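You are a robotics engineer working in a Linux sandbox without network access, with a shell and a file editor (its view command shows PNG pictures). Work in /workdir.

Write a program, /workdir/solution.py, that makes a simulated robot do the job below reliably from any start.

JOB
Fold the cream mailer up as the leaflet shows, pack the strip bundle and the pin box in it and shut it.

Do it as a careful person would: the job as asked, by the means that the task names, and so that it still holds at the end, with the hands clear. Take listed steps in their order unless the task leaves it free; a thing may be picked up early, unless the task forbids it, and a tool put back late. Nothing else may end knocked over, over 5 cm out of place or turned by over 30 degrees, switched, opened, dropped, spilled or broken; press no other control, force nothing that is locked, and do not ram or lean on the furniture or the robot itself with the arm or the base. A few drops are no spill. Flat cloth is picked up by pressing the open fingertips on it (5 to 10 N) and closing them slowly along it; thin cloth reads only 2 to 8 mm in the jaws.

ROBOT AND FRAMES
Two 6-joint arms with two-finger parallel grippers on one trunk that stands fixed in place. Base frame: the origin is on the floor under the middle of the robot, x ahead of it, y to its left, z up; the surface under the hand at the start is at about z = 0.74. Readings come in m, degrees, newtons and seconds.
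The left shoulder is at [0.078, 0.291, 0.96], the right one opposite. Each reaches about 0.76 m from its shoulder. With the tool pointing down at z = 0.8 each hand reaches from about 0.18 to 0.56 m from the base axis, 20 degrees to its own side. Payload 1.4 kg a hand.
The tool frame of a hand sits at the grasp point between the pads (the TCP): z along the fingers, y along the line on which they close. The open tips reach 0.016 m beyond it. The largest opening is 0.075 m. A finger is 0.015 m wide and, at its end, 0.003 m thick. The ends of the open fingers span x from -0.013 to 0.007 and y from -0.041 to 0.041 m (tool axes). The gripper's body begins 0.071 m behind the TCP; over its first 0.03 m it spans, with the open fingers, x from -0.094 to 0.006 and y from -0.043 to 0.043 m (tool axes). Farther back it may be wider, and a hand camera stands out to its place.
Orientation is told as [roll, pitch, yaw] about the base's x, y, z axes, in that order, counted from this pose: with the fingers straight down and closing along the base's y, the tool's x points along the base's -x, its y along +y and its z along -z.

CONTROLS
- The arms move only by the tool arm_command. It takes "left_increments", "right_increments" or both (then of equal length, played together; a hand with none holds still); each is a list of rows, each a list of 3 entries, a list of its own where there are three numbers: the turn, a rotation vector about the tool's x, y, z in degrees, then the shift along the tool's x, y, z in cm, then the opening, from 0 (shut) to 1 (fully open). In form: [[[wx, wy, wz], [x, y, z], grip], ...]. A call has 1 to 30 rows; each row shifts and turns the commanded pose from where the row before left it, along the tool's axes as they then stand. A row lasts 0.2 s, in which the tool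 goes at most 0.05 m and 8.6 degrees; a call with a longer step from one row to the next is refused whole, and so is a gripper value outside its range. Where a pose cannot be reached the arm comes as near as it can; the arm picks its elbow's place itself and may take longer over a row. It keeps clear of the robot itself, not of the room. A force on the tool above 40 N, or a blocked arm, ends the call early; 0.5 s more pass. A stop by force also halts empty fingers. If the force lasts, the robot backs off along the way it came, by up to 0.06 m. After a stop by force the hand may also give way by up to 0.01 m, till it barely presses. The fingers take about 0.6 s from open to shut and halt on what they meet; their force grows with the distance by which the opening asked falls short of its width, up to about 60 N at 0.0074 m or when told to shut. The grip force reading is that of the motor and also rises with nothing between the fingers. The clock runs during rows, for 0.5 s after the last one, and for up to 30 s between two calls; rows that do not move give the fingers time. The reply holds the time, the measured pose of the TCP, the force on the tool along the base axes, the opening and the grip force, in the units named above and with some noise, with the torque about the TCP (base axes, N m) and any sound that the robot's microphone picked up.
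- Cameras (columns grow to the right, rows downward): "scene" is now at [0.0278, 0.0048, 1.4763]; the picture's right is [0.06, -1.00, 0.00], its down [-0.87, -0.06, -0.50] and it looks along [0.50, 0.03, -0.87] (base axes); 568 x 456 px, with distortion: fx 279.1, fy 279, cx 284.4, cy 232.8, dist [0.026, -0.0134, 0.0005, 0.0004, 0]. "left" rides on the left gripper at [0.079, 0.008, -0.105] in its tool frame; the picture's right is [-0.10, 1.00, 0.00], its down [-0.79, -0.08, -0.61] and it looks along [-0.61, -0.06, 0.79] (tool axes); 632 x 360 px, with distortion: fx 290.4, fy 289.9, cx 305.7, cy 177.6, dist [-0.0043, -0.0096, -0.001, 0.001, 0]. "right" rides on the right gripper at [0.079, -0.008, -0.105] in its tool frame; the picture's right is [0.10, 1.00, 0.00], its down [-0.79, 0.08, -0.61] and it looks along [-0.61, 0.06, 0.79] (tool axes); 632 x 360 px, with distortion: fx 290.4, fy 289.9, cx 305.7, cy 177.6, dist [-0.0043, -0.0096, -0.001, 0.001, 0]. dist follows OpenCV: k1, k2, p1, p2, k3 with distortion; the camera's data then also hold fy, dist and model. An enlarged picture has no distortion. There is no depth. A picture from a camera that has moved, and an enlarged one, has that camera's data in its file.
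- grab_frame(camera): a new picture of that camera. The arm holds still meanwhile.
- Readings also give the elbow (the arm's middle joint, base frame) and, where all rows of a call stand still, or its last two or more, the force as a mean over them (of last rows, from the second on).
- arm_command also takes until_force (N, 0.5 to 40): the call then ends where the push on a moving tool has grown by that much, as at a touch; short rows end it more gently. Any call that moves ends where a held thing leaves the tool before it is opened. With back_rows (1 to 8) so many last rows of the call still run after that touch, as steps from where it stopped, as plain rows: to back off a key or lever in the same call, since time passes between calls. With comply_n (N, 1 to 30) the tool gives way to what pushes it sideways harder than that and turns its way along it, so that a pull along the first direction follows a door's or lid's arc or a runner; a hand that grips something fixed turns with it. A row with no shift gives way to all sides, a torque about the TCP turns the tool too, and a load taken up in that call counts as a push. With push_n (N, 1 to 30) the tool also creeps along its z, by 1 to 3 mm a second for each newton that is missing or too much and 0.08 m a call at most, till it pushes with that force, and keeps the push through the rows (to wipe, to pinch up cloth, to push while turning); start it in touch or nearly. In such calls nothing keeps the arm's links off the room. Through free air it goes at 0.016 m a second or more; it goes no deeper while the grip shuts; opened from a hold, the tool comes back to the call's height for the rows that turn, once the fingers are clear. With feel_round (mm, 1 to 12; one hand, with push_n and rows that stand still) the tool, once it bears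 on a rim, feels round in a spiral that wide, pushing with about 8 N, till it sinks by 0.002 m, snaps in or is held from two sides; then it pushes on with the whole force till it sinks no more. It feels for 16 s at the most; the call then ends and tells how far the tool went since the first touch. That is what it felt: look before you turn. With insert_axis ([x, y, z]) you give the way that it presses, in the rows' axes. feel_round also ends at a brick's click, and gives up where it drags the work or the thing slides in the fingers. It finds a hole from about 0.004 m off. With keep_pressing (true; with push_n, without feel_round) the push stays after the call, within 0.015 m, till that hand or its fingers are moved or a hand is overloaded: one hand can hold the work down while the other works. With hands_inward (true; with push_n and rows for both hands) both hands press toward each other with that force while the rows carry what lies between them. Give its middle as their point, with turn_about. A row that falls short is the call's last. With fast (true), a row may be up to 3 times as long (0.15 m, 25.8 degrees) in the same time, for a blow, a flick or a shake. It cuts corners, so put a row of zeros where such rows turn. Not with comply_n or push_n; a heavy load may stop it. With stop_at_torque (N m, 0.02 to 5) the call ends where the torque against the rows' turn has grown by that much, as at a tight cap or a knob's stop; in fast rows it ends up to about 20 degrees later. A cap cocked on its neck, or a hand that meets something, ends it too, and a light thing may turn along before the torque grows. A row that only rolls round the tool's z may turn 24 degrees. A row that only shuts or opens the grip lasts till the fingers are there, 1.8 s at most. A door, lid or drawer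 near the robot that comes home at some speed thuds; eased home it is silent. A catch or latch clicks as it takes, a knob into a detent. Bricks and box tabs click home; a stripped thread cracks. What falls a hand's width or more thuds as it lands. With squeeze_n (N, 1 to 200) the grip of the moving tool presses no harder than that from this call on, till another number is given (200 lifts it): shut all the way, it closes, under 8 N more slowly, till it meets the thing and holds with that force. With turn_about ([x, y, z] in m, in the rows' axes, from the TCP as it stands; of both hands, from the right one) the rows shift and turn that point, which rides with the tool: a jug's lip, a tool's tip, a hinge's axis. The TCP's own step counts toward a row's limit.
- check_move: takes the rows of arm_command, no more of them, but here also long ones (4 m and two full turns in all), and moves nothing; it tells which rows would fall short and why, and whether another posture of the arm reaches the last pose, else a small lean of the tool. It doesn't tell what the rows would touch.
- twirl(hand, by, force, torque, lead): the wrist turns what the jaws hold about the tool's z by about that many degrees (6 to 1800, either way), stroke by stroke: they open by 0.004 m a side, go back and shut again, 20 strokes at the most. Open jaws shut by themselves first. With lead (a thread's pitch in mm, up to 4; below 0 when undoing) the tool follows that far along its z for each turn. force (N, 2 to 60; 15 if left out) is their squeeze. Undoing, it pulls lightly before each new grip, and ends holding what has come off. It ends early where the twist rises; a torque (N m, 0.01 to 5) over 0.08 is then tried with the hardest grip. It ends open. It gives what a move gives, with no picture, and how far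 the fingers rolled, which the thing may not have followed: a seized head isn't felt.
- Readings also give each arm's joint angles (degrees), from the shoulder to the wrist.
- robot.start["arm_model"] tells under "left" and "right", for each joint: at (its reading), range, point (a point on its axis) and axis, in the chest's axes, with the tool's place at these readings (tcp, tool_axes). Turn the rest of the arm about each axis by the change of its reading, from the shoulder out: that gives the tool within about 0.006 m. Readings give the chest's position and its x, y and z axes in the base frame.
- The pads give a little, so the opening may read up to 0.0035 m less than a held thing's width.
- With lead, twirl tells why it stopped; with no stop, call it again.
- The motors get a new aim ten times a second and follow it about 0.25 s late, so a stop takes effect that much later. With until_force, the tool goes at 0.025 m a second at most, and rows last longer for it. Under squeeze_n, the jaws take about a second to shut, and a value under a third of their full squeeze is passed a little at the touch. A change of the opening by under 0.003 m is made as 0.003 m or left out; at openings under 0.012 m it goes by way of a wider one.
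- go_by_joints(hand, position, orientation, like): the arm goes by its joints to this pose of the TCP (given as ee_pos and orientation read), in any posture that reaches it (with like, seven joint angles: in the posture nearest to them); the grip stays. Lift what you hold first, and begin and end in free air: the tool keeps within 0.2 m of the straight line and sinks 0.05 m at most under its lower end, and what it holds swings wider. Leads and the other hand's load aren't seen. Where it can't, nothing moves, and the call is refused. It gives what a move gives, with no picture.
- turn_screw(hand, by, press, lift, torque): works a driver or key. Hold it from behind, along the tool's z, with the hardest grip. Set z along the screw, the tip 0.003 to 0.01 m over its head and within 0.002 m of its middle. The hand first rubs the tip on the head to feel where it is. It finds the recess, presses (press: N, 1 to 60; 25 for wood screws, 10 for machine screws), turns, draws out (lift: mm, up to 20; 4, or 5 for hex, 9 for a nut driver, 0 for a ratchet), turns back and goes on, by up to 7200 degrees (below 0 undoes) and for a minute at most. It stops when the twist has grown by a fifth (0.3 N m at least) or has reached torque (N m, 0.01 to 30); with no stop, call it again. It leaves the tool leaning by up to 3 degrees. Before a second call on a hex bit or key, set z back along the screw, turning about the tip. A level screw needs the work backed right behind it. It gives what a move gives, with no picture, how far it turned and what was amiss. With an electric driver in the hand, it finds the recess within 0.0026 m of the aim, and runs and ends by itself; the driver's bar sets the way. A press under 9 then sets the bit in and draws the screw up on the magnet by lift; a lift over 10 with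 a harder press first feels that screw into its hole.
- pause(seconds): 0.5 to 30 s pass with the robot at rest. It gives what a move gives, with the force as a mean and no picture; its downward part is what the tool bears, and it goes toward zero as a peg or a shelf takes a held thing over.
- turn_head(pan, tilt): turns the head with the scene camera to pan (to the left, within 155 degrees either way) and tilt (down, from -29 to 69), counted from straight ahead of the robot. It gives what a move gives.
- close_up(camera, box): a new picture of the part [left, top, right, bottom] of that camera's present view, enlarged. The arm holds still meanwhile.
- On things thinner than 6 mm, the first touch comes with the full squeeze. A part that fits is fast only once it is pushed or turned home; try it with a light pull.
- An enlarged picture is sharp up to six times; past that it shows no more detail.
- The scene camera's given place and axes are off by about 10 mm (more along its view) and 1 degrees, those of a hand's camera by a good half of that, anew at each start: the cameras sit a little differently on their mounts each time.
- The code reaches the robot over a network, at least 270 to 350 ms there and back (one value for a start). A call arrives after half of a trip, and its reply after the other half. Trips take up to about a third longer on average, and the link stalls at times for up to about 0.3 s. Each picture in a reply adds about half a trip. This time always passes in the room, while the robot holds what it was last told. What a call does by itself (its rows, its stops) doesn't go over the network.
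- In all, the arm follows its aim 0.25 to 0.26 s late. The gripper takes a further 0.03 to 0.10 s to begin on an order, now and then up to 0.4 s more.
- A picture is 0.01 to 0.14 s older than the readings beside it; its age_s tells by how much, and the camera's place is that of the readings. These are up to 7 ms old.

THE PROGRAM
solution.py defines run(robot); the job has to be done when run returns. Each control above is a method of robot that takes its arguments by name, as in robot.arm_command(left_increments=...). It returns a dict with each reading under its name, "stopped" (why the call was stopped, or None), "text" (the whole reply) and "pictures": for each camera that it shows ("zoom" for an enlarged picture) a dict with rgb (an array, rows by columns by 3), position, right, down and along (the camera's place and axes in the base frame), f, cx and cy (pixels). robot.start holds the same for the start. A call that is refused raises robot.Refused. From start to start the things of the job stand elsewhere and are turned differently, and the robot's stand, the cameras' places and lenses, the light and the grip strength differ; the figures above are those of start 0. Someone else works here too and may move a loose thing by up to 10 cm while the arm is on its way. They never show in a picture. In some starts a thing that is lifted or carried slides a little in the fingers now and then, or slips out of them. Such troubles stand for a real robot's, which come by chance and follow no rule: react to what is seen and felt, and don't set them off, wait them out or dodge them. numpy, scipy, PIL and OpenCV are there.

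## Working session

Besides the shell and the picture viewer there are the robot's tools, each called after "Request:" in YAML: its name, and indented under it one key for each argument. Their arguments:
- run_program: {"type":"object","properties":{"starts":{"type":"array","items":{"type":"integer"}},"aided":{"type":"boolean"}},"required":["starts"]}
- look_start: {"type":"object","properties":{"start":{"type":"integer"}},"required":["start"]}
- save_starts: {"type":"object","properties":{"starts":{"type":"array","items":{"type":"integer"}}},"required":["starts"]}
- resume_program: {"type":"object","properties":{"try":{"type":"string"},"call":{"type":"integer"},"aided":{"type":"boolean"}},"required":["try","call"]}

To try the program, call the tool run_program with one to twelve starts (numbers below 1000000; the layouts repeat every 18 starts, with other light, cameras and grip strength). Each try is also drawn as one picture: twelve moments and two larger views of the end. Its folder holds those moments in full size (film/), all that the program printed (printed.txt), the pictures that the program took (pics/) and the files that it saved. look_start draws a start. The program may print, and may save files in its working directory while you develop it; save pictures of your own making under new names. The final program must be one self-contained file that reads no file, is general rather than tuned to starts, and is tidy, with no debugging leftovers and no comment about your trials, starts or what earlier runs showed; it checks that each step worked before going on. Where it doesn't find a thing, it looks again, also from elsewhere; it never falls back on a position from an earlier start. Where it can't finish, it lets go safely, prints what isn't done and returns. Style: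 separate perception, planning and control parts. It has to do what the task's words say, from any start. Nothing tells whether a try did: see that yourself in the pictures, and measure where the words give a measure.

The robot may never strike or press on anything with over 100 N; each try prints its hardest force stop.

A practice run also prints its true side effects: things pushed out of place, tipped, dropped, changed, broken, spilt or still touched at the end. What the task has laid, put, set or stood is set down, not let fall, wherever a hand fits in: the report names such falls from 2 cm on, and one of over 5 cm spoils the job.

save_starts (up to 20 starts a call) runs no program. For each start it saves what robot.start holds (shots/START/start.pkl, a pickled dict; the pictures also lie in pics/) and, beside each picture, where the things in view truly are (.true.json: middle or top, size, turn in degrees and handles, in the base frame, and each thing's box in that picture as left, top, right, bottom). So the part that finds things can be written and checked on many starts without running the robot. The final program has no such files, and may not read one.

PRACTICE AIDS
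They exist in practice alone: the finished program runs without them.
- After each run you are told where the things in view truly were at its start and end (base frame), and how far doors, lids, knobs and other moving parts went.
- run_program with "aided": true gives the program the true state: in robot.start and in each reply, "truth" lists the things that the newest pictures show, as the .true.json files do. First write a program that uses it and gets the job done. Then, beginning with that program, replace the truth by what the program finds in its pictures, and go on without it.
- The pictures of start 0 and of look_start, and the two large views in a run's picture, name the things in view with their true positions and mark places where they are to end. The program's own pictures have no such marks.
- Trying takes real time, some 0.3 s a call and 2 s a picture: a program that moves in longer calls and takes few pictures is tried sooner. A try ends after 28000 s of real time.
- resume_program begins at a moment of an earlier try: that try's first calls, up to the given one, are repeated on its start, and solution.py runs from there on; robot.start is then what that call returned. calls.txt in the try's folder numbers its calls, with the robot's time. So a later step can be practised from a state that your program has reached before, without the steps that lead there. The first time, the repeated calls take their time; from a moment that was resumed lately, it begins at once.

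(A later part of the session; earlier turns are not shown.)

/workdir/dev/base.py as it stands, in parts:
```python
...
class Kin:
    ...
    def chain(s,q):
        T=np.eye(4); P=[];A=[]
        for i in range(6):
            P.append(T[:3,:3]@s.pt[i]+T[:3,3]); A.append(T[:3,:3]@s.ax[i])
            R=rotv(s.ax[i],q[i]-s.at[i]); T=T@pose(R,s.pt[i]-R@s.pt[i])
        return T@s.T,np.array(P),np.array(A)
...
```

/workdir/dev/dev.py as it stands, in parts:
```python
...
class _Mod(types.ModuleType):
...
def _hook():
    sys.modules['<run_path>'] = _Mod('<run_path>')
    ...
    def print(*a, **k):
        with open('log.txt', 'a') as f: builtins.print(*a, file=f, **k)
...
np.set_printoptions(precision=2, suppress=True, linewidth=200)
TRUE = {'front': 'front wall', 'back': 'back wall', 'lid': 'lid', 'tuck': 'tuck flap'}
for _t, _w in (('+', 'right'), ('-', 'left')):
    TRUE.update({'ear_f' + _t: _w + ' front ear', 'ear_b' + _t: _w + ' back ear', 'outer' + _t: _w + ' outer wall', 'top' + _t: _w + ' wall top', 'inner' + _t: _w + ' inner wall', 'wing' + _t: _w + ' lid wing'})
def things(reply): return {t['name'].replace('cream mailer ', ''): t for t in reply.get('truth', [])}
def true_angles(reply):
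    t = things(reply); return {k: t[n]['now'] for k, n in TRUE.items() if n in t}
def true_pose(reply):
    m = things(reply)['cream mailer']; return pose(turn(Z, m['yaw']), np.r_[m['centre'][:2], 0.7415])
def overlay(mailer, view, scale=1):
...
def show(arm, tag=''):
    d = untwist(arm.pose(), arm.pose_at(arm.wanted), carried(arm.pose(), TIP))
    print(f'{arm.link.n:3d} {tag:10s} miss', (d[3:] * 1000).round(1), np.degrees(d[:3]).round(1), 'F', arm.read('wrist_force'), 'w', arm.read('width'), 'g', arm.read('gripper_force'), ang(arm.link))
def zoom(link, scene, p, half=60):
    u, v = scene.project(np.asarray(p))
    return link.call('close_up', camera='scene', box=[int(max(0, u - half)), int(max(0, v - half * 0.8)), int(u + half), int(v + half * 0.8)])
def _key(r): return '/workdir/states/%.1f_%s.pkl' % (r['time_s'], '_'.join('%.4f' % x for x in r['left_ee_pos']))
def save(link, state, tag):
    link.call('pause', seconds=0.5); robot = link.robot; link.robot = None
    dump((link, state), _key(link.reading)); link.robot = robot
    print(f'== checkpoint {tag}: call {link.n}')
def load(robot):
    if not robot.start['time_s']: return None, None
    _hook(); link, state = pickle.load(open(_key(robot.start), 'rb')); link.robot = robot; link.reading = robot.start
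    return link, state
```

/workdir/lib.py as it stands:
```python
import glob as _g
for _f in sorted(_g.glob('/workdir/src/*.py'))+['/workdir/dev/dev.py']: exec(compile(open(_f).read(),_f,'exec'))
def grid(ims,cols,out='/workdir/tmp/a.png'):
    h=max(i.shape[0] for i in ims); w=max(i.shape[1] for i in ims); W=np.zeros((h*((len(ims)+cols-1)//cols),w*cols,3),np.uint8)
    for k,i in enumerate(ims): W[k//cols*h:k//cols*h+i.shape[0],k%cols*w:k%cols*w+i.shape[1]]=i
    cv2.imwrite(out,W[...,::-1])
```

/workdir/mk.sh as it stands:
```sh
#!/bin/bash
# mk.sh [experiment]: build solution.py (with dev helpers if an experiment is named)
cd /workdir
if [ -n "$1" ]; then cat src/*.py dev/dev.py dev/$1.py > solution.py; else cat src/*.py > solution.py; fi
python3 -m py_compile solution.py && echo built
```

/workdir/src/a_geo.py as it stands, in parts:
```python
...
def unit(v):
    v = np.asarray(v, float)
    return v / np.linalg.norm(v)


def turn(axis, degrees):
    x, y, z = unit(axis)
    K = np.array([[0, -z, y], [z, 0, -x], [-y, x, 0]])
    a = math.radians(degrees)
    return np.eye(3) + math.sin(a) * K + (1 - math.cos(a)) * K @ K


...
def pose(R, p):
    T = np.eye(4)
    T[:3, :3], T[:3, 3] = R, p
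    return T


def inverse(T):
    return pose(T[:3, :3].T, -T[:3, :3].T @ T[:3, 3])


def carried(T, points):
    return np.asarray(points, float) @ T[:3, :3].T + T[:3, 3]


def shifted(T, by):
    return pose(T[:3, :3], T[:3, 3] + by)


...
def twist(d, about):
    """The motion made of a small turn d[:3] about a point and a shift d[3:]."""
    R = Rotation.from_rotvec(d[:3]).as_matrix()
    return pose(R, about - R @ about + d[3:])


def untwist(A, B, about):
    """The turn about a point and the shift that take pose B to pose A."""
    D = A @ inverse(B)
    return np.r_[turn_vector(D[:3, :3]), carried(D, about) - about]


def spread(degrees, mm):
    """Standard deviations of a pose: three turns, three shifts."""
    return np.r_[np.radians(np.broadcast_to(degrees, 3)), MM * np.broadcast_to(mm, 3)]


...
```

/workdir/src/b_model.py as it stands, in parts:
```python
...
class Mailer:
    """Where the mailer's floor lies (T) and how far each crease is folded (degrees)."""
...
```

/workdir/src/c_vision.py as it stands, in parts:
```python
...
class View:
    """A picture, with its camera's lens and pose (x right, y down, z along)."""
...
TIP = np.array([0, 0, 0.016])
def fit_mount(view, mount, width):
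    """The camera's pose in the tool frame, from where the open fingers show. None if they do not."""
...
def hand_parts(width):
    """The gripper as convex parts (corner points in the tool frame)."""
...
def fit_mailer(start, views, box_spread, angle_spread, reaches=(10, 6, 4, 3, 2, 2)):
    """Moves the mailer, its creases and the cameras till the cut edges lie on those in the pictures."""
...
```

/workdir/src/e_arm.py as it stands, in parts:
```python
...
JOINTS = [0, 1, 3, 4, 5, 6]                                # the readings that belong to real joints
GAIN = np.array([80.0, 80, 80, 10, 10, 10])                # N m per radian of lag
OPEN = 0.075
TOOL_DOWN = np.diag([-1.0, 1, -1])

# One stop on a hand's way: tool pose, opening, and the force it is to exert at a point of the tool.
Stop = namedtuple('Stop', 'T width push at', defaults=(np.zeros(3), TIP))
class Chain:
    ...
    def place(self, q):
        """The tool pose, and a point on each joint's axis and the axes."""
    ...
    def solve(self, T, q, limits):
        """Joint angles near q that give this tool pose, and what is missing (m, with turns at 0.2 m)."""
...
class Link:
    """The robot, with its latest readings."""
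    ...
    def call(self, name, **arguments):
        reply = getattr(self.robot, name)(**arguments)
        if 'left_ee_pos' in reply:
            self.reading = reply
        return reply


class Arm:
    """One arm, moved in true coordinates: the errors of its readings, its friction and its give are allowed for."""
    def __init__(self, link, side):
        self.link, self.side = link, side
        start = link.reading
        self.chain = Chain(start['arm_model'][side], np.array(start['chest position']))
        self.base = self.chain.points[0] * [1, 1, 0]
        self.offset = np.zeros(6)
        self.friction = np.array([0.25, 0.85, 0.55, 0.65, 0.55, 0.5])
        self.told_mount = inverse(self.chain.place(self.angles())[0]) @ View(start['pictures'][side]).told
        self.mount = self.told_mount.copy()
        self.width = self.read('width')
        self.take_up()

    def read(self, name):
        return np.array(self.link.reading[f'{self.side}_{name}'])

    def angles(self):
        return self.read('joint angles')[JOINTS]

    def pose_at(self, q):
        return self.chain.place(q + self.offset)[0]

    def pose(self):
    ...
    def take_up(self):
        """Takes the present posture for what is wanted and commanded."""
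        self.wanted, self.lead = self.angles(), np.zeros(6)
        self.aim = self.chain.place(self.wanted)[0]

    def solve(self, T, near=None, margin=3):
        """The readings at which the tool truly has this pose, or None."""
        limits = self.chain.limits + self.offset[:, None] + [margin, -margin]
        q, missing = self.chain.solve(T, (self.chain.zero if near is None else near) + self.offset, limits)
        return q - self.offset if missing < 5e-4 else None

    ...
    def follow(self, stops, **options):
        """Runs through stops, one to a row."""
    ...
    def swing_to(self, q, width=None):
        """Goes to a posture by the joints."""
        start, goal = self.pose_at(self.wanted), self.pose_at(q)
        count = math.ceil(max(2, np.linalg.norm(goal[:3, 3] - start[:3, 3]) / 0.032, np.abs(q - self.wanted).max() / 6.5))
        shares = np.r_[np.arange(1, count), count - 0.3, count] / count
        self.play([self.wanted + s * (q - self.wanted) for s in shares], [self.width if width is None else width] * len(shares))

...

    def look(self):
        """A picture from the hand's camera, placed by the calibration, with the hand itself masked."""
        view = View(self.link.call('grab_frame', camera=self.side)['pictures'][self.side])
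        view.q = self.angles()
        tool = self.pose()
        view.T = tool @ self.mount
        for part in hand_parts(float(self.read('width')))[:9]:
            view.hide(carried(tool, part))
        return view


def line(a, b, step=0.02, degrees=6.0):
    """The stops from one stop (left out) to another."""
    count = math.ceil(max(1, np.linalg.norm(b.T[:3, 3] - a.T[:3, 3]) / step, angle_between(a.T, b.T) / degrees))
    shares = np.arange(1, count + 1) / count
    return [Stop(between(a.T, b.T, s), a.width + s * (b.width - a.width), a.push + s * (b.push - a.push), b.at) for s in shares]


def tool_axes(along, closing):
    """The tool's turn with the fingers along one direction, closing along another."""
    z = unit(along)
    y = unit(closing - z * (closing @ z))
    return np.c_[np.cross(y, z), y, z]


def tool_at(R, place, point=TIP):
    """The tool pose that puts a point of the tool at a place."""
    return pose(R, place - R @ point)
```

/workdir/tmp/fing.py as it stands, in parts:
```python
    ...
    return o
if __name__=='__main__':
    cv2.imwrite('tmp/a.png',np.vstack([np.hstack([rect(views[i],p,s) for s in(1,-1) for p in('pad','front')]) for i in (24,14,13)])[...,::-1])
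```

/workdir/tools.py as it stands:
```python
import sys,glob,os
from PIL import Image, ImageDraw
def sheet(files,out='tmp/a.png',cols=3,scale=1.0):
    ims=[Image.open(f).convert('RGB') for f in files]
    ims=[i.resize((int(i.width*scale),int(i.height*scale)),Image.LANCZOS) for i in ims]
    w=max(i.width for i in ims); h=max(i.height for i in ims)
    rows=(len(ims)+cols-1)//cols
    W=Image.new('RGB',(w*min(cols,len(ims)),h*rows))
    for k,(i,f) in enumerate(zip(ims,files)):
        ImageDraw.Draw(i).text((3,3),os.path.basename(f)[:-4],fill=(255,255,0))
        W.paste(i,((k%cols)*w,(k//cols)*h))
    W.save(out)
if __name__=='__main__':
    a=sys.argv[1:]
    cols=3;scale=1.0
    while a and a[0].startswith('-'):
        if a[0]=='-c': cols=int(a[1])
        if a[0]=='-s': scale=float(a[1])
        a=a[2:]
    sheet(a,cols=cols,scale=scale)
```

```bash
cd /workdir && cat > tmp/cal3.py <<'EOF'
exec(open('/workdir/lib.py').read())
def exact(things):
    th={t['name']:t for t in things}; A=[];Bp=[]
    ref={'back wall':(0,86.1),'front wall':(0,-85.6),'outer wall':(122.9,0),'wall top':(155.6,0),'inner wall':(188.1,0),'back ear':(114.9,84.7),'front ear':(114.9,-84.6),'lid wing':(103.8,171.4),'lid':(0,170.5),'tuck flap':(0,251.5)}
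    for n,t in th.items():
        if 'pivot' in t:
            k=n[13:]; s=-1 if k.startswith('left') else 1; k=k.replace('left ','').replace('right ',''); A.append([s*ref[k][0]/1000,ref[k][1]/1000]); Bp.append(t['centre'][:2])
    A=np.array(A);Bp=np.array(Bp); a=A-A.mean(0);bb=Bp-Bp.mean(0); yaw=np.arctan2(np.sum(a[:,0]*bb[:,1]-a[:,1]*bb[:,0]),np.sum(a*bb)); R=turn(Z,np.degrees(yaw))
    return pose(R,np.r_[Bp.mean(0)-R[:2,:2]@A.mean(0),0.7415])
def grav(K,q):
    F,P,A=K.place(q)
    com=[((P[1]+P[2])/2,1.2,2),((P[2]+P[3])/2,1.0,3),((P[3]+P[4])/2,0.45,4),(carried(F,[-.044,0,-.15]),0.4,5),(carried(F,[-.035,0,-.09]),0.65,6)]
    return np.array([sum(A[j]@np.cross(c-P[j],[0,0,-9.81*m]) for c,m,k in com if j<k) for j in range(6)])
if __name__=='__main__':
  for s in (12,7,10):
    start,K,mount,out=pickle.load(open(f'runs/014_start{s}/cal.pkl','rb'))
    m=Mailer(exact(start['truth'])); D=[]; ims=[]
    for v,lead,e0,_ in out:
        v.spread=spread(4,15); T0=v.T.copy(); best=None
        for tr in range(6):
            v.T=twist(np.random.randn(6)*spread(2.5,4)*(tr>0),T0[:3,3])@T0
            r=fit_mailer(m,[v],np.ones(6)*1e-6,{},reaches=(40,30,20,14,10,6,4,3,2,2)); sc=r.support[0][0]/max(1,r.support[0][1])
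            if best is None or sc>best[0]: best=(sc,v.T.copy(),r)
            if sc>0.8: break
        sc,v.T,r=best; ims.append(overlay(r,v))
        if sc>0.7: D.append((v.q,v.T,np.sign(lead),grav(K,v.q),r.cov[-6:,-6:]))
    if s==12: grid(ims[:4],2)
    print(s,len(D),'fit sd',np.mean([np.sqrt(np.diag(d[4])) for d in D],0)/spread(1,1))
    for name,use in (('offsets',()),('+box',('box',)),('+flex',('box','flex')),('+gravback',('box','flex','gb')),('+dirback',('box','flex','db')),('+scale',('box','flex','sc')),('all',('box','flex','gb','db','sc'))):
        def resid(x,raw=False):
            o=[]
            for q,T,sg,g,cov in D:
                dq=x[:6]+('flex' in use)*x[12:18]*g+('gb' in use)*x[18:24]*np.tanh(g/0.1)+('db' in use)*x[24:30]*sg+('sc' in use)*x[36:42]*(q-K.zero)/57.3
                F=twist(x[30:36]*spread(1,1)*('box' in use),m.T[:3,3])@K.place(q+dq)[0]
                o.append(untwist(T,F@twist(x[6:12]*spread(1,1),TIP)@mount,carried(F,TIP))/spread(1,1))
            o=np.array(o)
            return o if raw else np.r_[(o/[.15,.15,.15,.7,.7,.7]).ravel(),x/np.r_[[3]*6,[.3]*3,[.5]*3,[.3]*3,[1]*3,[.5]*12,.2,.2,1,5,5,2,[1]*6]]
        x=least_squares(resid,np.zeros(42)).x; o=resid(x,True)
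        print(f'  {name:10s}',o.std(0).round(2),'dq',x[:6].round(1),'cam',x[6:12].round(1),'box',x[30:36].round(1))
    print('   flex',x[12:18],'gb',x[18:24],'db',x[24:30],'sc',x[36:])
EOF
time python3 tmp/cal3.py
```

```text
12 22 fit sd [0.15 0.13 0.06 0.61 0.62 0.32]
  offsets    [0.14 0.25 0.19 2.8  2.95 1.81] dq [-0.5  2.4 -4.8  6.8  0.2 -3.3] cam [-0.2 -0.1  0.  -1.3  0.1  7. ] box [0. 0. 0. 0. 0. 0.]
  +box       [0.1  0.23 0.19 0.54 0.76 0.41] dq [-0.7 -0.4  1.3  3.8 -0.1 -2.9] cam [-0.1 -0.1  0.  -1.2  0.  -0.8] box [ 0.3 -0.3 -0.6 22.1 -3.5 -0.5]
  +flex      [0.11 0.15 0.17 0.47 0.78 0.32] dq [-0.7 -0.   1.3  3.9 -0.2 -2.9] cam [-0.1 -0.1  0.  -1.   0.  -0.2] box [ 0.3 -0.5 -0.6 22.  -3.4  0.7]
  +gravback  [0.11 0.14 0.17 0.46 0.77 0.31] dq [-0.7 -0.1  1.5  3.9 -0.1 -2.8] cam [-0.1 -0.1  0.  -1.  -0.  -0.2] box [ 0.3 -0.5 -0.6 21.9 -3.3  0.4]
  +dirback   [0.1  0.13 0.07 0.44 0.42 0.27] dq [-0.6  0.1  0.6  4.2 -0.1 -2.9] cam [-0.1 -0.1  0.  -0.9  0.1 -0.3] box [ 0.4 -0.4 -0.5 19.9 -2.9 -0.7]
  +scale     [0.1  0.14 0.13 0.47 0.79 0.34] dq [-0.6  0.7  0.   3.8 -0.1 -2.9] cam [-0.1 -0.1  0.  -1.1  0.  -0.5] box [ 0.3 -0.3 -0.5 19.  -2.8 -0.5]
  all        [0.11 0.11 0.07 0.38 0.43 0.25] dq [-0.6  0.2  0.3  4.  -0.1 -2.9] cam [-0.  -0.1  0.  -0.9  0.  -0.3] box [ 0.4 -0.3 -0.5 19.5 -2.8 -1.4]
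   flex [-0.   -0.06  0.03 -0.39  0.31  0.1 ] gb [0.   0.01 0.01 0.16 0.08 0.25] db [-0.16 -0.05 -0.01 -0.06 -0.02 -0.01] sc [-0.07  0.38 -0.14 -0.65  0.34  0.01]
7 22 fit sd [0.11 0.09 0.05 0.41 0.54 0.31]
  offsets    [0.14 0.15 0.19 0.62 1.02 0.63] dq [ 0.1 -0.5  0.7 -0.6 -0.  -3. ] cam [ 0.2 -0.1  0.1 -0.7 -0.2 -0.6] box [0. 0. 0. 0. 0. 0.]
  +box       [0.13 0.15 0.18 0.39 0.93 0.6 ] dq [-0.  -0.5  1.3 -1.1 -0.3 -2.9] cam [ 0.2 -0.1  0.  -0.7 -0.1 -0.9] box [ 0.2 -0.2 -0.1  2.4 -0.4  2.3]
  +flex      [0.13 0.12 0.17 0.31 0.95 0.53] dq [-0.1 -0.6  1.1 -0.8 -0.3 -3. ] cam [ 0.1 -0.1  0.  -0.7 -0.  -0.4] box [ 0.2 -0.3 -0.1  1.8 -0.3  1.9]
  +gravback  [0.13 0.1  0.16 0.32 0.94 0.42] dq [-0.1 -0.6  1.9 -0.7 -0.3 -3. ] cam [ 0.2 -0.1  0.1 -0.6 -0.1 -0.4] box [ 0.2 -0.3 -0.1  1.6 -0.2  1.6]
  +dirback   [0.12 0.09 0.07 0.34 0.37 0.43] dq [-0.  -0.4  0.4 -0.4 -0.2 -3.1] cam [ 0.2 -0.1  0.  -0.8 -0.1 -0.6] box [ 0.2 -0.3 -0.   0.1  0.   1.1]
  +scale     [0.12 0.11 0.13 0.36 0.94 0.46] dq [ 0.4  0.2 -0.3 -0.4 -0.3 -3. ] cam [ 0.1 -0.1  0.  -0.7  0.  -0.8] box [ 0.2 -0.2 -0.1 -1.1  0.4  1.5]
  all        [0.1  0.06 0.06 0.24 0.41 0.35] dq [ 0.1  0.   0.5 -0.3 -0.2 -3. ] cam [ 0.2 -0.1  0.1 -0.6 -0.1 -0.5] box [ 0.2 -0.2 -0.  -1.1  0.3  1.1]
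   flex [ 0.   -0.03 -0.12  0.04  0.12  0.01] gb [-0.    0.    0.01  0.2   0.13  0.01] db [-0.15 -0.04 -0.02 -0.07 -0.04 -0.07] sc [-0.13  0.58  0.25  0.19  0.41  0.02]
10 22 fit sd [0.13 0.11 0.05 0.57 0.56 0.29]
  offsets    [0.14 0.19 0.24 0.66 0.73 0.92] dq [ 0.  -0.9  1.5 -2.3 -0.8 -1.7] cam [ 0.4 -0.2  0.2 -1.  -0.6 -3.1] box [0. 0. 0. 0. 0. 0.]
  +box       [0.13 0.19 0.23 0.7  0.6  0.41] dq [-0.1 -0.3  0.3 -1.7 -1.  -2. ] cam [ 0.3 -0.2  0.1 -0.8 -0.3 -1.2] box [ 0.3 -0.   0.1 -4.6  1.4  0.2]
  +flex      [0.11 0.12 0.19 0.44 0.58 0.23] dq [-0.2 -0.9  0.1 -1.  -1.1 -2.1] cam [ 0.2 -0.1  0.1 -0.4 -0.2 -0.4] box [ 0.2 -0.5  0.1 -3.5  1.  -0. ]
  +gravback  [0.1  0.11 0.18 0.36 0.59 0.22] dq [-0.2 -0.7  0.  -1.  -1.1 -2.1] cam [ 0.2 -0.1  0.1 -0.4 -0.2 -0.4] box [ 0.2 -0.4  0.1 -3.7  1.   0.1]
  +dirback   [0.09 0.1  0.07 0.4  0.3  0.25] dq [-0.2 -0.5 -0.5 -0.8 -1.1 -2.2] cam [ 0.2 -0.1  0.  -0.7 -0.1 -0.5] box [ 0.1 -0.4  0.2 -5.   1.3 -0.5]
  +scale     [0.1  0.11 0.15 0.44 0.58 0.2 ] dq [-0.2 -0.7 -0.7 -1.1 -1.1 -2.2] cam [ 0.2 -0.1  0.1 -0.6 -0.2 -0.6] box [ 0.1 -0.4  0.2 -5.6  1.4 -1. ]
  all        [0.08 0.09 0.07 0.31 0.3  0.24] dq [-0.1 -0.5 -0.8 -0.9 -1.1 -2.1] cam [ 0.2 -0.1  0.  -0.6 -0.1 -0.4] box [ 0.1 -0.4  0.2 -5.4  1.5 -0.4]
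   flex [-0.    0.08  0.04  0.18  0.34  0.08] gb [-0.   -0.01 -0.02  0.16  0.1   0.19] db [-0.16 -0.02 -0.01 -0.05 -0.06 -0.05] sc [-0.05 -0.06  0.03 -0.22  0.01  0.03]
real	0m35.861s
user	0m50.171s
sys	0m0.204s
```

```bash
cd /workdir && python3 - <<'EOF'
s=open('src/e_arm.py').read()
s=s.replace("""        self.offset = np.zeros(6)
        self.friction = np.array([0.25, 0.85, 0.55, 0.65, 0.55, 0.5])
        self.told_mount = inverse(self.chain.place(self.angles())[0]) @ View(start['pictures'][side]).told
        self.mount = self.told_mount.copy()
        self.width = self.read('width')
        self.take_up()
""","""        self.offset, self.stand, self.lead = np.zeros(6), np.eye(4), np.zeros(6)
        self.mount = inverse(self.pose()) @ View(start['pictures'][side]).told
        self.width = float(self.read('width'))
        self.take_up()
""")
s=s.replace("self.friction","FRICTION")
s=s.replace("OPEN = 0.075\n","""FRICTION = np.array([0.4, 0.85, 0.55, 0.65, 0.55, 0.5])    # degrees by which a joint trails its command
PLAY = np.array([0.155, 0, 0, 0, 0, 0])                    # degrees by which a link trails its motor
OPEN = 0.075
""").replace("TOOL_DOWN = np.diag([-1.0, 1, -1])\n","")
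s=s.replace("return self.read('joint angles')[JOINTS]","return self.read('joint angles')[JOINTS] - PLAY * np.clip(self.lead / FRICTION, -1, 1)")
s=s.replace("return self.chain.place(q + self.offset)[0]\n","return self.stand @ self.chain.place(q + self.offset)[0]\n")
s=s.replace("self.wanted, self.lead = self.angles(), np.zeros(6)","self.lead = np.zeros(6)\n        self.wanted = self.angles()")
s=s.replace("q, missing = self.chain.solve(T, (self.chain.zero if near is None else near) + self.offset, limits)","near = self.chain.zero if near is None else near\n        q, missing = self.chain.solve(inverse(self.stand) @ T, near + self.offset, limits)")
s=s.replace("""    def look(self):""","""    def calibrate(self, sightings):
        \"\"\"Fits the joints' offsets and the arm's stand to pairs of readings and true camera poses.\"\"\"
        def apply(x):
            self.offset, self.stand = 3 * x[:6], twist(x[6:] * spread((0.3, 0.3, 1), (12, 6, 4)), self.base + Z)

        def misfit(x):
            apply(x)
            misses = [untwist(T, self.pose_at(q) @ self.mount, carried(self.pose_at(q), TIP)) for q, T in sightings]
            return np.r_[(np.array(misses) / spread(0.25, 0.8)).ravel(), x]

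        apply(least_squares(misfit, np.zeros(12), loss='soft_l1', f_scale=3).x)

    def look(self):""")
open('src/e_arm.py','w').write(s)
EOF
cat > dev/cal0.py <<'EOF'
LOOKS=[(0,10,0,.25),(35,10,70,.23),(30,30,-60,.22),(-35,10,-80,.23),(-30,30,60,.22),(0,35,0,.2)]
def calibrate(link,arm,m):
    c=m.at(0,20); rad=unit((c-arm.base)*[1,1,0]); tan=np.cross(Z,rad); seen=[]
    for k,(side,out,roll,dist) in enumerate(LOOKS):
        best=None
        for shrink in (1,.8,.6,.4):
            R=turn(rad,side*shrink)@turn(tan,-out*shrink)@turn(Z,roll*shrink)@tool_axes(-Z,tan)
            if np.cross(R[:,1],R[:,2])@R[:,0]<0: print('bad')
            look=R@arm.mount[:3,2]
            T=tool_at(R,c-look*dist,arm.mount[:3,3]); T[2,3]=max(T[2,3],0.82); q=arm.solve(T,margin=6)
            P=carried(T,np.vstack(hand_parts(OPEN)))
            if q is not None and look[2]<-0.5 and P[:,0].min()>0.17: break
        arm.swing_to(q,OPEN); v=arm.look()
        if k==0:
            w=View(link.call('grab_frame',camera=arm.side)['pictures'][arm.side]); arm.mount=fit_mount(w,arm.mount,float(arm.read('width'))); v=arm.look()
        v.spread=spread(4,15) if k<2 else spread(1.5,6); T0=v.T.copy()
        for tr in range(8):
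            v.T=twist(np.random.randn(6)*spread(2.5,4)*(tr>0),T0[:3,3])@T0
            r=fit_mailer(m,[v],np.ones(6)*1e-6,{},reaches=(40,30,20,14,10,6,4,3,2,2)[(k>1)*2:]); sc=r.support[0][0]/max(1,r.support[0][1])
            if sc>0.75: break
        print('cal',k,r.support,untwist(v.T,T0,carried(arm.pose(),TIP))/spread(1,1))
        if sc>0.75: seen.append((v.q,v.T)); arm.calibrate(seen)
    print('offsets',arm.offset,arm.stand[:3,3]*1000)
EOF
cat > dev/e7.py <<'EOF'
exec(open('/workdir/dev/cal0.py').read())
def run(robot):
    link,S=load(robot)
    if link is None:
        link=Link(robot); arm=Arm(link,'left'); m=Mailer(true_pose(robot.start)); scene=View(robot.start['pictures']['scene'])
        calibrate(link,arm,m); save(link,(arm,m,scene),'calibrated')
    else: arm,m,scene=S
    ex,ey,_=m.T[:3,:3].T
    u,o=-ex,-ey; C=m.at(-35,-56.5,1.5); L=.0585; d=.005
    w=L+d+.006
    R=turn(u,-3)@tool_axes(-Z,o)
    if R[0,0]>0: R=R@turn(Z,180)
    sA=-np.sign(R[:,1]@o)
    def stop(R,w,F,dz=0,cw=None,A=C-o*d):
        at=np.array([0,sA*(w/2+.001),.016]); return Stop(tool_at(R,A+Z*dz-o*.001,at),w if cw is None else cw,-Z*F,at)
    a=stop(R,w,0,.03); arm.swing_to(arm.solve(a.T,arm.wanted),w); show(arm,'hover')
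    b=stop(R,w,0,0); c=stop(R,w,14,0)
    arm.follow(line(a,b,.006)); show(arm,'touch'); arm.look()
    arm.follow([b._replace(push=-Z*5),b._replace(push=-Z*10),c]); show(arm,'press')
    arm.follow([stop(R,w-.002,14,0,cw=w-.012),stop(R,w-.005,14,0,cw=w-.012),stop(R,w-.005,14,0,cw=w-.012)],squeeze_n=8); show(arm,'pinch'); arm.look()
    w=w-.005
    for th in range(6,56,6):
        arm.follow([stop(turn(u,t)@R,w,14,0,cw=w-.015) for t in (th-3,th)]); show(arm,f'turn {th}')
        if th in(18,42): arm.look()
    zoom(link,scene,C,60)
    arm.follow([stop(turn(u,th)@R,w,14,0,cw=OPEN)]*3); show(arm,'open')
    a=stop(turn(u,th)@R,w,14,0,cw=OPEN); b=a._replace(T=shifted(a.T,Z*.002),push=Z*0); c=b._replace(T=shifted(b.T,-b.T[:3,2]*.06))
    arm.follow([b]+line(b,c)); show(arm,'away')
    for t in (2,5,20): link.call('pause',seconds=t); show(arm,f'wait {t}')
    arm.look(); save(link,(arm,m,scene),'front1')
EOF
./mk.sh e7
```

```text
built
```

Request:
run_program:
  starts: [12]
  aided: true

```text
start 12: the program ran to its end; ended at 85 s after 40 calls; force stops 0; side effects: none; picture: runs/015_start12/film.png
truly, at the start (base frame, m): cream mailer middle [0.396, 0.21, 0.741], turned 9.0 degrees; strip bundle middle [0.318, -0.092, 0.756], turned 101.0 degrees; cream mailer inside top [0.396, 0.214, 0.743], turned 9.0 degrees; pin box middle [0.406, -0.074, 0.756], turned 94.0 degrees; cream mailer left back ear middle [0.27, 0.276, 0.741], turned to 0.0 degrees (shut 90.0, open 0.0); cream mailer left outer wall middle [0.275, 0.191, 0.741], turned to -0.0 degrees (shut 90.0, open 0.0); cream mailer back wall middle [0.383, 0.295, 0.741], turned to -0.0 degrees (shut 90.0, open 0.0); cream mailer left wall top middle [0.242, 0.186, 0.741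], turned to 0.0 degrees (shut 90.0, open 0.0); cream mailer left lid wing middle [0.267, 0.363, 0.741], turned to 0.0 degrees (shut 90.0, open 0.0); cream mailer left inner wall middle [0.21, 0.181, 0.741], turned to 0.0 degrees (shut 90.0, open 0.0); cream mailer lid middle [0.37, 0.378, 0.741], turned to -0.0 degrees (shut 90.0, open 0.0); cream mailer left front ear middle [0.296, 0.108, 0.741], turned to -0.0 degrees (shut 90.0, open 0.0); cream mailer front wall middle [0.41, 0.125, 0.741], turned to 0.0 degrees (shut 90.0, open 0.0); cream mailer right back ear middle [0.496, 0.311, 0.741], turned to 0.0 degrees (shut 90.0, open 0.0); cream mailer tuck flap middle [0.357, 0.458, 0.741], turned to -0.0 degrees (shut 90.0, open 0.0); cream mailer right lid wing middle [0.472, 0.395, 0.741], turned to 0.0 degrees (shut 90.0, open 0.0)
truly, at the end (base frame, m): cream mailer middle [0.397, 0.208, 0.742], turned 9.0 degrees; strip bundle middle [0.318, -0.092, 0.756], turned 101.0 degrees; cream mailer inside top [0.396, 0.212, 0.743], turned 9.0 degrees; pin box middle [0.406, -0.074, 0.756], turned 94.0 degrees; cream mailer front wall middle [0.41, 0.124, 0.742], turned to 0.1 degrees (shut 90.0, open 0.0); cream mailer left outer wall middle [0.275, 0.189, 0.742], turned to 0.1 degrees (shut 90.0, open 0.0); cream mailer back wall middle [0.383, 0.293, 0.742], turned to -0.0 degrees (shut 90.0, open 0.0); cream mailer left front ear middle [0.297, 0.107, 0.742], turned to 0.0 degrees (shut 90.0, open 0.0); cream mailer left wall top middle [0.243, 0.184, 0.742], turned to -0.0 degrees (shut 90.0, open 0.0); cream mailer left back ear middle [0.27, 0.274, 0.742], turned to 0.0 degrees (shut 90.0, open 0.0); cream mailer left inner wall middle [0.211, 0.179,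 0.742], turned to -0.0 degrees (shut 90.0, open 0.0); cream mailer right outer wall middle [0.518, 0.228, 0.742], turned to 0.0 degrees (shut 90.0, open 0.0); cream mailer right front ear middle [0.524, 0.143, 0.742], turned to 0.0 degrees (shut 90.0, open 0.0); cream mailer right back ear middle [0.497, 0.31, 0.742], turned to 0.0 degrees (shut 90.0, open 0.0); cream mailer lid middle [0.37, 0.377, 0.742], turned to 0.0 degrees (shut 90.0, open 0.0); cream mailer right wall top middle [0.551, 0.233, 0.742], turned to -0.0 degrees (shut 90.0, open 0.0)
truly, parts that move: cream mailer left back ear turns from 90 (shut) to 0 (open) degrees: 0 at the start, 0 to 0 on the way, 0 at the end; cream mailer left outer wall turns from 90 (shut) to 0 (open) degrees: -0 at the start, -0 to 0.1 on the way, 0.1 at the end; cream mailer back wall turns from 90 (shut) to 0 (open) degrees: -0 at the start, -0 to -0 on the way, -0 at the end; cream mailer left wall top turns from 90 (shut) to 0 (open) degrees: 0 at the start, 0 to 0 on the way, -0 at the end; cream mailer left lid wing turns from 90 (shut) to 0 (open) degrees: 0 at the start, 0 to 0 on the way, 0 at the end; cream mailer left inner wall turns from 90 (shut) to 0 (open) degrees: 0 at the start, 0 to 0 on the way, -0 at the end; cream mailer lid turns from 90 (shut) to 0 (open) degrees: -0 at the start, -0 to -0 on the way, 0 at the end; cream mailer left front ear turns from 90 (shut) to 0 (open) degrees: -0 at the start, -0 to -0 on the way, 0 at the end
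```

```bash
cd /workdir && d=$(ls -d runs/* | tail -1); cat $d/log.txt; python3 tools.py -c 3 -s 0.9 $(ls $d/pics/*.png | tail -6)
```

```text
cal 0 [(129, 132)] [ 1.58  4.25 -2.38 -2.5   7.03 -0.77]
cal 1 [(216, 218)] [ 0.21  0.37 -0.21  1.69  2.16 -0.09]
cal 2 [(122, 123)] [-0.18  0.17 -0.53  1.03 -0.01 -3.22]
cal 3 [(196, 200)] [-0.13 -0.57  0.29  1.1  -1.71  1.02]
cal 4 [(145, 146)] [ 0.16  0.31  0.11 -0.78  0.21 -1.02]
cal 5 [(178, 179)] [ 0.13  0.16  0.17 -1.54 -0.34 -0.38]
offsets [-0.13 -0.58  0.62  4.46 -0.1  -2.69] [21.01  6.47 -5.07]
== checkpoint calibrated: call 15
 16 hover      miss [-0.1  0.6 -0. ] [-0.2 -0.3  0.2] F [-3.3  2.5  1.4] w 0.07 g 0.1  | [0.396, 0.21, 0.741] 9.0 t0
 17 touch      miss [-1.2 -0.7  2.1] [-0.   0.1  0.1] F [ 1.9 -0.7  4.7] w 0.07 g 0.1  | [0.396, 0.21, 0.741] 9.0 t0
 19 press      miss [-1.4 -1.4 -0.3] [-0.6  0.3  0.3] F [-0.8  2.7 16.2] w 0.0696 g 0.0  | [0.396, 0.21, 0.741] 9.0 t0
 20 pinch      miss [-0.2 -3.5 -0. ] [-0.7  0.   0.1] F [ 1.8 -1.9 13.7] w 0.063 g 6.3  | [0.397, 0.208, 0.742] 9.0 t0
 22 turn 6     miss [ 0.1 -3.3  0.5] [-0.5 -0.3  0. ] F [ 4.8 -3.9 11.7] w 0.0626 g 5.1 front=6 | [0.397, 0.208, 0.741] 9.0 t0
 23 turn 12    miss [-0.7  0.5 -1.3] [-0.2 -0.2 -0.1] F [ 2.8 -1.4 11.2] w 0.0497 g 0.0  | [0.397, 0.208, 0.742] 9.0 t0
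 24 turn 18    miss [-0.3  0.8 -2.1] [ 0.3 -0.3 -0.1] F [-0.3 -1.7 10.3] w 0.0497 g 0.1  | [0.397, 0.208, 0.742] 9.0 t0
 26 turn 24    miss [-1.5  1.1 -3.3] [ 0.5 -0.3 -0.1] F [-1.3 -0.5 10.9] w 0.0497 g 0.2  | [0.397, 0.208, 0.741] 9.0 t0
 27 turn 30    miss [-0.5  1.6 -3.6] [ 0.7 -0.5  0. ] F [ 3.3 -2.3  9.4] w 0.0493 g 0.0  | [0.397, 0.208, 0.741] 9.0 t0
 28 turn 36    miss [-0.7  1.2 -4.6] [ 1.2 -0.7 -0.5] F [ 3.5 -1.6  9. ] w 0.0493 g 0.1  | [0.397, 0.208, 0.741] 9.0 t0
 29 turn 42    miss [-0.9  1.4 -6.7] [ 1.2 -0.3 -0.1] F [ 1.3 -2.6 12.4] w 0.0493 g 0.0  | [0.397, 0.208, 0.741] 9.0 t0
 31 turn 48    miss [-1.1  1.4 -7.5] [ 1.3 -0.4 -0.1] F [ 0.2 -2.3 11.6] w 0.0493 g 0.2  | [0.397, 0.208, 0.741] 9.0 t0
 32 turn 54    miss [-0.4  1.4 -7.7] [ 1.5 -0.6 -0.1] F [ 1.1 -2.2 12.5] w 0.049 g 0.1  | [0.397, 0.208, 0.741] 9.0 t0
 34 open       miss [-0.5 -4.7  2.1] [-1.8 -0.3 -0.5] F [ 1.9 -1.8 14.8] w 0.0738 g 0.0  | [0.397, 0.208, 0.741] 9.0 t0
 35 away       miss [-2.1 -2.3  2.6] [-1.1  0.  -0.3] F [-1.3 -2.7 -2.5] w 0.0749 g 0.1  | [0.397, 0.208, 0.742] 9.0 t0
 36 wait 2     miss [-1.7 -2.3  2.6] [-1.1 -0.  -0.2] F [ 0.4  0.2 -2.2] w 0.0749 g 0.1  | [0.397, 0.208, 0.742] 9.0 t0
 37 wait 5     miss [-0.8 -2.2  3.2] [-1.1 -0.2 -0.2] F [ 0.5 -0.4 -2.3] w 0.0749 g 0.1  | [0.397, 0.208, 0.742] 9.0 t0
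 38 wait 20    miss [ 0.3 -1.6  3.8] [-1.  -0.5 -0.2] F [ 0.9 -0.1 -1.8] w 0.0749 g 0.1  | [0.397, 0.208, 0.742] 9.0 t0
== checkpoint front1: call 40
```

View /workdir/tmp/a.png

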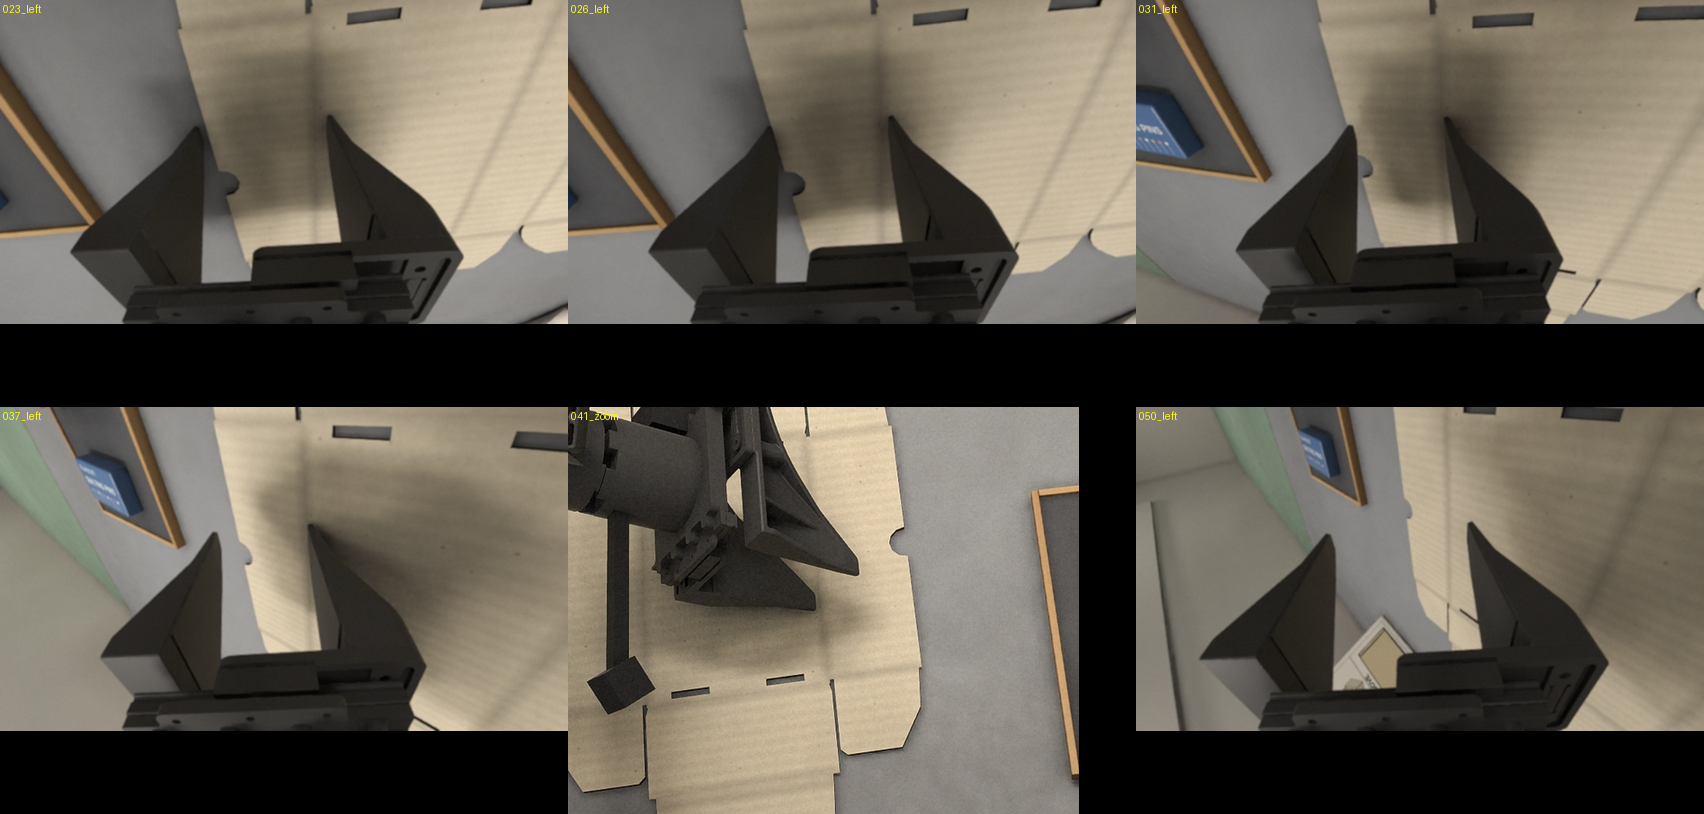

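```bash
cd /workdir && cat > dev/e7.py <<'EOF'
exec(open('/workdir/dev/cal0.py').read())
def relook(arm,m,free={},sd=(1,3)):
    v=arm.look(); r=fit_mailer(m,[v],spread((.2,.2,sd[0]),(sd[1],sd[1],1)),free); print('   look',r.support,untwist(r.T,m.T,m.T[:3,3])/spread(1,1),{k:round(r.angles[k],1) for k in free}); return r
def run(robot):
    link,S=load(robot)
    if link is None:
        link=Link(robot); arm=Arm(link,'left'); m=Mailer(true_pose(robot.start)); scene=View(robot.start['pictures']['scene'])
        calibrate(link,arm,m); save(link,(arm,m,scene),'calibrated')
    else: arm,m,scene=S
    for sq,F,rate,hold in ((8,14,0,1),(15,22,0,1),(8,14,7,0),(15,22,7,0),(25,30,7,0)):
        print('--- squeeze',sq,'press',F,'rate',rate)
        for k in range(2):
            ex,ey,_=m.T[:3,:3].T
            u,o=-ex,-ey; C=m.at(-35,-56.5,1.5); L=.0585; d=.005
            w=L+d+.006
            R=turn(u,-3)@tool_axes(-Z,o)
            if R[0,0]>0: R=R@turn(Z,180)
            sA=-np.sign(R[:,1]@o)
            def stop(R,w,F,dz=0,cw=None,A=C-o*d):
                at=np.array([0,sA*(w/2+.001),.016]); return Stop(tool_at(R,A+Z*dz-o*.001,at),w if cw is None else cw,-Z*F,at)
            a=stop(R,w,0,.03)
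            if k==0: arm.swing_to(arm.solve(a.T,arm.wanted),w); m=relook(arm,m)
        b=stop(R,w,0,0); c=stop(R,w,F,0)
        arm.follow(line(a,b,.006)+[b._replace(push=-Z*F*k/4) for k in(1,2,3,4)]); show(arm,'press')
        arm.follow([stop(R,w-.002,F,0,cw=w-.015),stop(R,w-.005,F,0,cw=w-.015),stop(R,w-.005,F,0,cw=w-.015)],squeeze_n=sq); show(arm,'pinch')
        w=w-.005
        if hold:
            th=5
            arm.follow([stop(turn(u,t)@R,w,F,0,cw=w-.015) for t in (th/2,th)]); show(arm,f'turn {th}'); print(true_angles(link.truth)['front'])
            for i in range(5): link.call('pause',seconds=1); print(true_angles(link.truth)['front'],arm.read('width'),arm.read('gripper_force'))
        else:
            th=42
            arm.follow([stop(turn(u,t)@R,w,F,0,cw=w-.015) for t in range(rate,th+1,rate)]); show(arm,f'turn {th}')
            for i in range(2): link.call('pause',seconds=1); print(true_angles(link.truth)['front'],arm.read('width'),arm.read('gripper_force'))
        a=stop(turn(u,th)@R,w,F,0,cw=OPEN); b=a._replace(T=shifted(a.T,Z*.002),push=Z*0); c=b._replace(T=shifted(b.T,-b.T[:3,2]*.04))
        arm.follow([a,a,b]+line(b,c)); show(arm,'away')
        if true_angles(link.truth)['front']>3: break
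    for t in (2,5,20): link.call('pause',seconds=t); print(t,true_angles(link.truth)['front'])
    arm.look(); save(link,(arm,m,scene),'front1')
EOF
./mk.sh e7; cat runs/015_start12/calls.txt | sed -n 14,16p
```

```text
built
14 26.4 s grab_frame
15 28.0 s pause
16 30.4 s arm_command
```

Request:
resume_program:
  try: "015_start12"
  call: 15
  aided: true

```text
start 12: the program crashed; ended at 28 s after 0 calls; force stops 0; side effects: none; picture: runs/016_start12/film.png
truly, at the start (base frame, m): cream mailer middle [0.396, 0.21, 0.741], turned 9.0 degrees; strip bundle middle [0.318, -0.092, 0.756], turned 101.0 degrees; cream mailer inside top [0.396, 0.214, 0.743], turned 9.0 degrees; pin box middle [0.406, -0.074, 0.756], turned 94.0 degrees; cream mailer left back ear middle [0.27, 0.276, 0.741], turned to 0.0 degrees (shut 90.0, open 0.0); cream mailer left outer wall middle [0.275, 0.191, 0.741], turned to -0.0 degrees (shut 90.0, open 0.0); cream mailer back wall middle [0.383, 0.295, 0.741], turned to -0.0 degrees (shut 90.0, open 0.0); cream mailer left wall top middle [0.242, 0.186, 0.741], turned to 0.0 degrees (shut 90.0, open 0.0); cream mailer left lid wing middle [0.267, 0.363, 0.741], turned to 0.0 degrees (shut 90.0, open 0.0); cream mailer left inner wall middle [0.21, 0.181, 0.741], turned to 0.0 degrees (shut 90.0, open 0.0); cream mailer lid middle [0.37, 0.378, 0.741], turned to -0.0 degrees (shut 90.0, open 0.0); cream mailer left front ear middle [0.296, 0.108, 0.741], turned to -0.0 degrees (shut 90.0, open 0.0); cream mailer front wall middle [0.41, 0.125, 0.741], turned to 0.0 degrees (shut 90.0, open 0.0); cream mailer right back ear middle [0.496, 0.311, 0.741], turned to 0.0 degrees (shut 90.0, open 0.0);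 cream mailer tuck flap middle [0.357, 0.458, 0.741], turned to -0.0 degrees (shut 90.0, open 0.0); cream mailer right lid wing middle [0.472, 0.395, 0.741], turned to 0.0 degrees (shut 90.0, open 0.0)
truly, at the end (base frame, m): cream mailer middle [0.396, 0.21, 0.741], turned 9.0 degrees; strip bundle middle [0.318, -0.092, 0.756], turned 101.0 degrees; cream mailer inside top [0.396, 0.214, 0.743], turned 9.0 degrees; pin box middle [0.406, -0.074, 0.756], turned 94.0 degrees; cream mailer left back ear middle [0.27, 0.276, 0.741], turned to 0.0 degrees (shut 90.0, open 0.0); cream mailer left outer wall middle [0.275, 0.191, 0.741], turned to -0.0 degrees (shut 90.0, open 0.0); cream mailer back wall middle [0.383, 0.295, 0.741], turned to -0.0 degrees (shut 90.0, open 0.0); cream mailer left wall top middle [0.242, 0.186, 0.741], turned to 0.0 degrees (shut 90.0, open 0.0); cream mailer left inner wall middle [0.21, 0.181, 0.741], turned to 0.0 degrees (shut 90.0, open 0.0); cream mailer left front ear middle [0.296, 0.108, 0.741], turned to -0.0 degrees (shut 90.0, open 0.0); cream mailer left lid wing middle [0.267, 0.363, 0.741], turned to 0.0 degrees (shut 90.0, open 0.0); cream mailer front wall middle [0.41, 0.125, 0.741], turned to 0.0 degrees (shut 90.0, open 0.0); cream mailer lid middle [0.37, 0.378, 0.741], turned to -0.0 degrees (shut 90.0, open 0.0); cream mailer right back ear middle [0.496, 0.311, 0.741], turned to 0.0 degrees (shut 90.0, open 0.0); cream mailer right outer wall middle [0.518, 0.229, 0.741], turned to -0.0 degrees (shut 90.0, open 0.0); cream mailer right lid wing middle [0.472, 0.395, 0.741], turned to 0.0 degrees (shut 90.0, open 0.0)
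truly, parts that move: cream mailer left back ear turns from 90 (shut) to 0 (open) degrees: 0 at the start, 0 to 0 on the way, 0 at the end; cream mailer left outer wall turns from 90 (shut) to 0 (open) degrees: -0 at the start, -0 to -0 on the way, -0 at the end; cream mailer back wall turns from 90 (shut) to 0 (open) degrees: -0 at the start, -0 to -0 on the way, -0 at the end; cream mailer left wall top turns from 90 (shut) to 0 (open) degrees: 0 at the start, 0 to 0 on the way, 0 at the end; cream mailer left lid wing turns from 90 (shut) to 0 (open) degrees: 0 at the start, 0 to 0 on the way, 0 at the end; cream mailer left inner wall turns from 90 (shut) to 0 (open) degrees: 0 at the start, 0 to 0 on the way, 0 at the end; cream mailer lid turns from 90 (shut) to 0 (open) degrees: -0 at the start, -0 to -0 on the way, -0 at the end; cream mailer left front ear turns from 90 (shut) to 0 (open) degrees: -0 at the start, -0 to -0 on the way, -0 at the end
Traceback (most recent call last):
  File "solution.py", line 678, in run
    link,S=load(robot)
           ~~~~^^^^^^^
  File "solution.py", line 672, in load
    _hook(); link, state = pickle.load(open(_key(robot.start), 'rb')); link.robot = robot; link.reading = robot.start
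                                       ~~~~^^^^^^^^^^^^^^^^^^^^^^^^^
FileNotFoundError: [Errno 2] No such file or directory: '/workdir/states/28.0_0.3314_0.2323_0.8277.pkl'
```

```bash
cd /workdir && d=$(ls -d runs/* | tail -1); cat $d/log.txt; tail -3 $d/calls.txt
```

```text
13 26.0 s arm_command
14 26.4 s grab_frame
15 28.0 s pausecat: runs/016_start12/log.txt: No such file or directory
```

```bash
cd /workdir && ls states; python3 - <<'EOF'
s=open('dev/dev.py').read()
s=s.replace("    _hook(); link, state = pickle.load(open(_key(robot.start), 'rb'));","""    want = np.r_[robot.start['time_s'] * 0.01, robot.start['left_ee_pos']]
    far = lambda f: np.linalg.norm(np.array(os.path.basename(f)[:-4].split('_'), float) * [0.01, 1, 1, 1] - want)
    name = min(glob.glob('/workdir/states/*.pkl'), key=far); print('resumed from', name, far(name))
    _hook(); link, state = pickle.load(open(name, 'rb'));""")
open('dev/dev.py','w').write(s)
EOF
./mk.sh e7
```

```text
28.0_0.3314_0.2324_0.8277.pkl
84.6_0.3602_0.1916_0.8242.pkl
built
```

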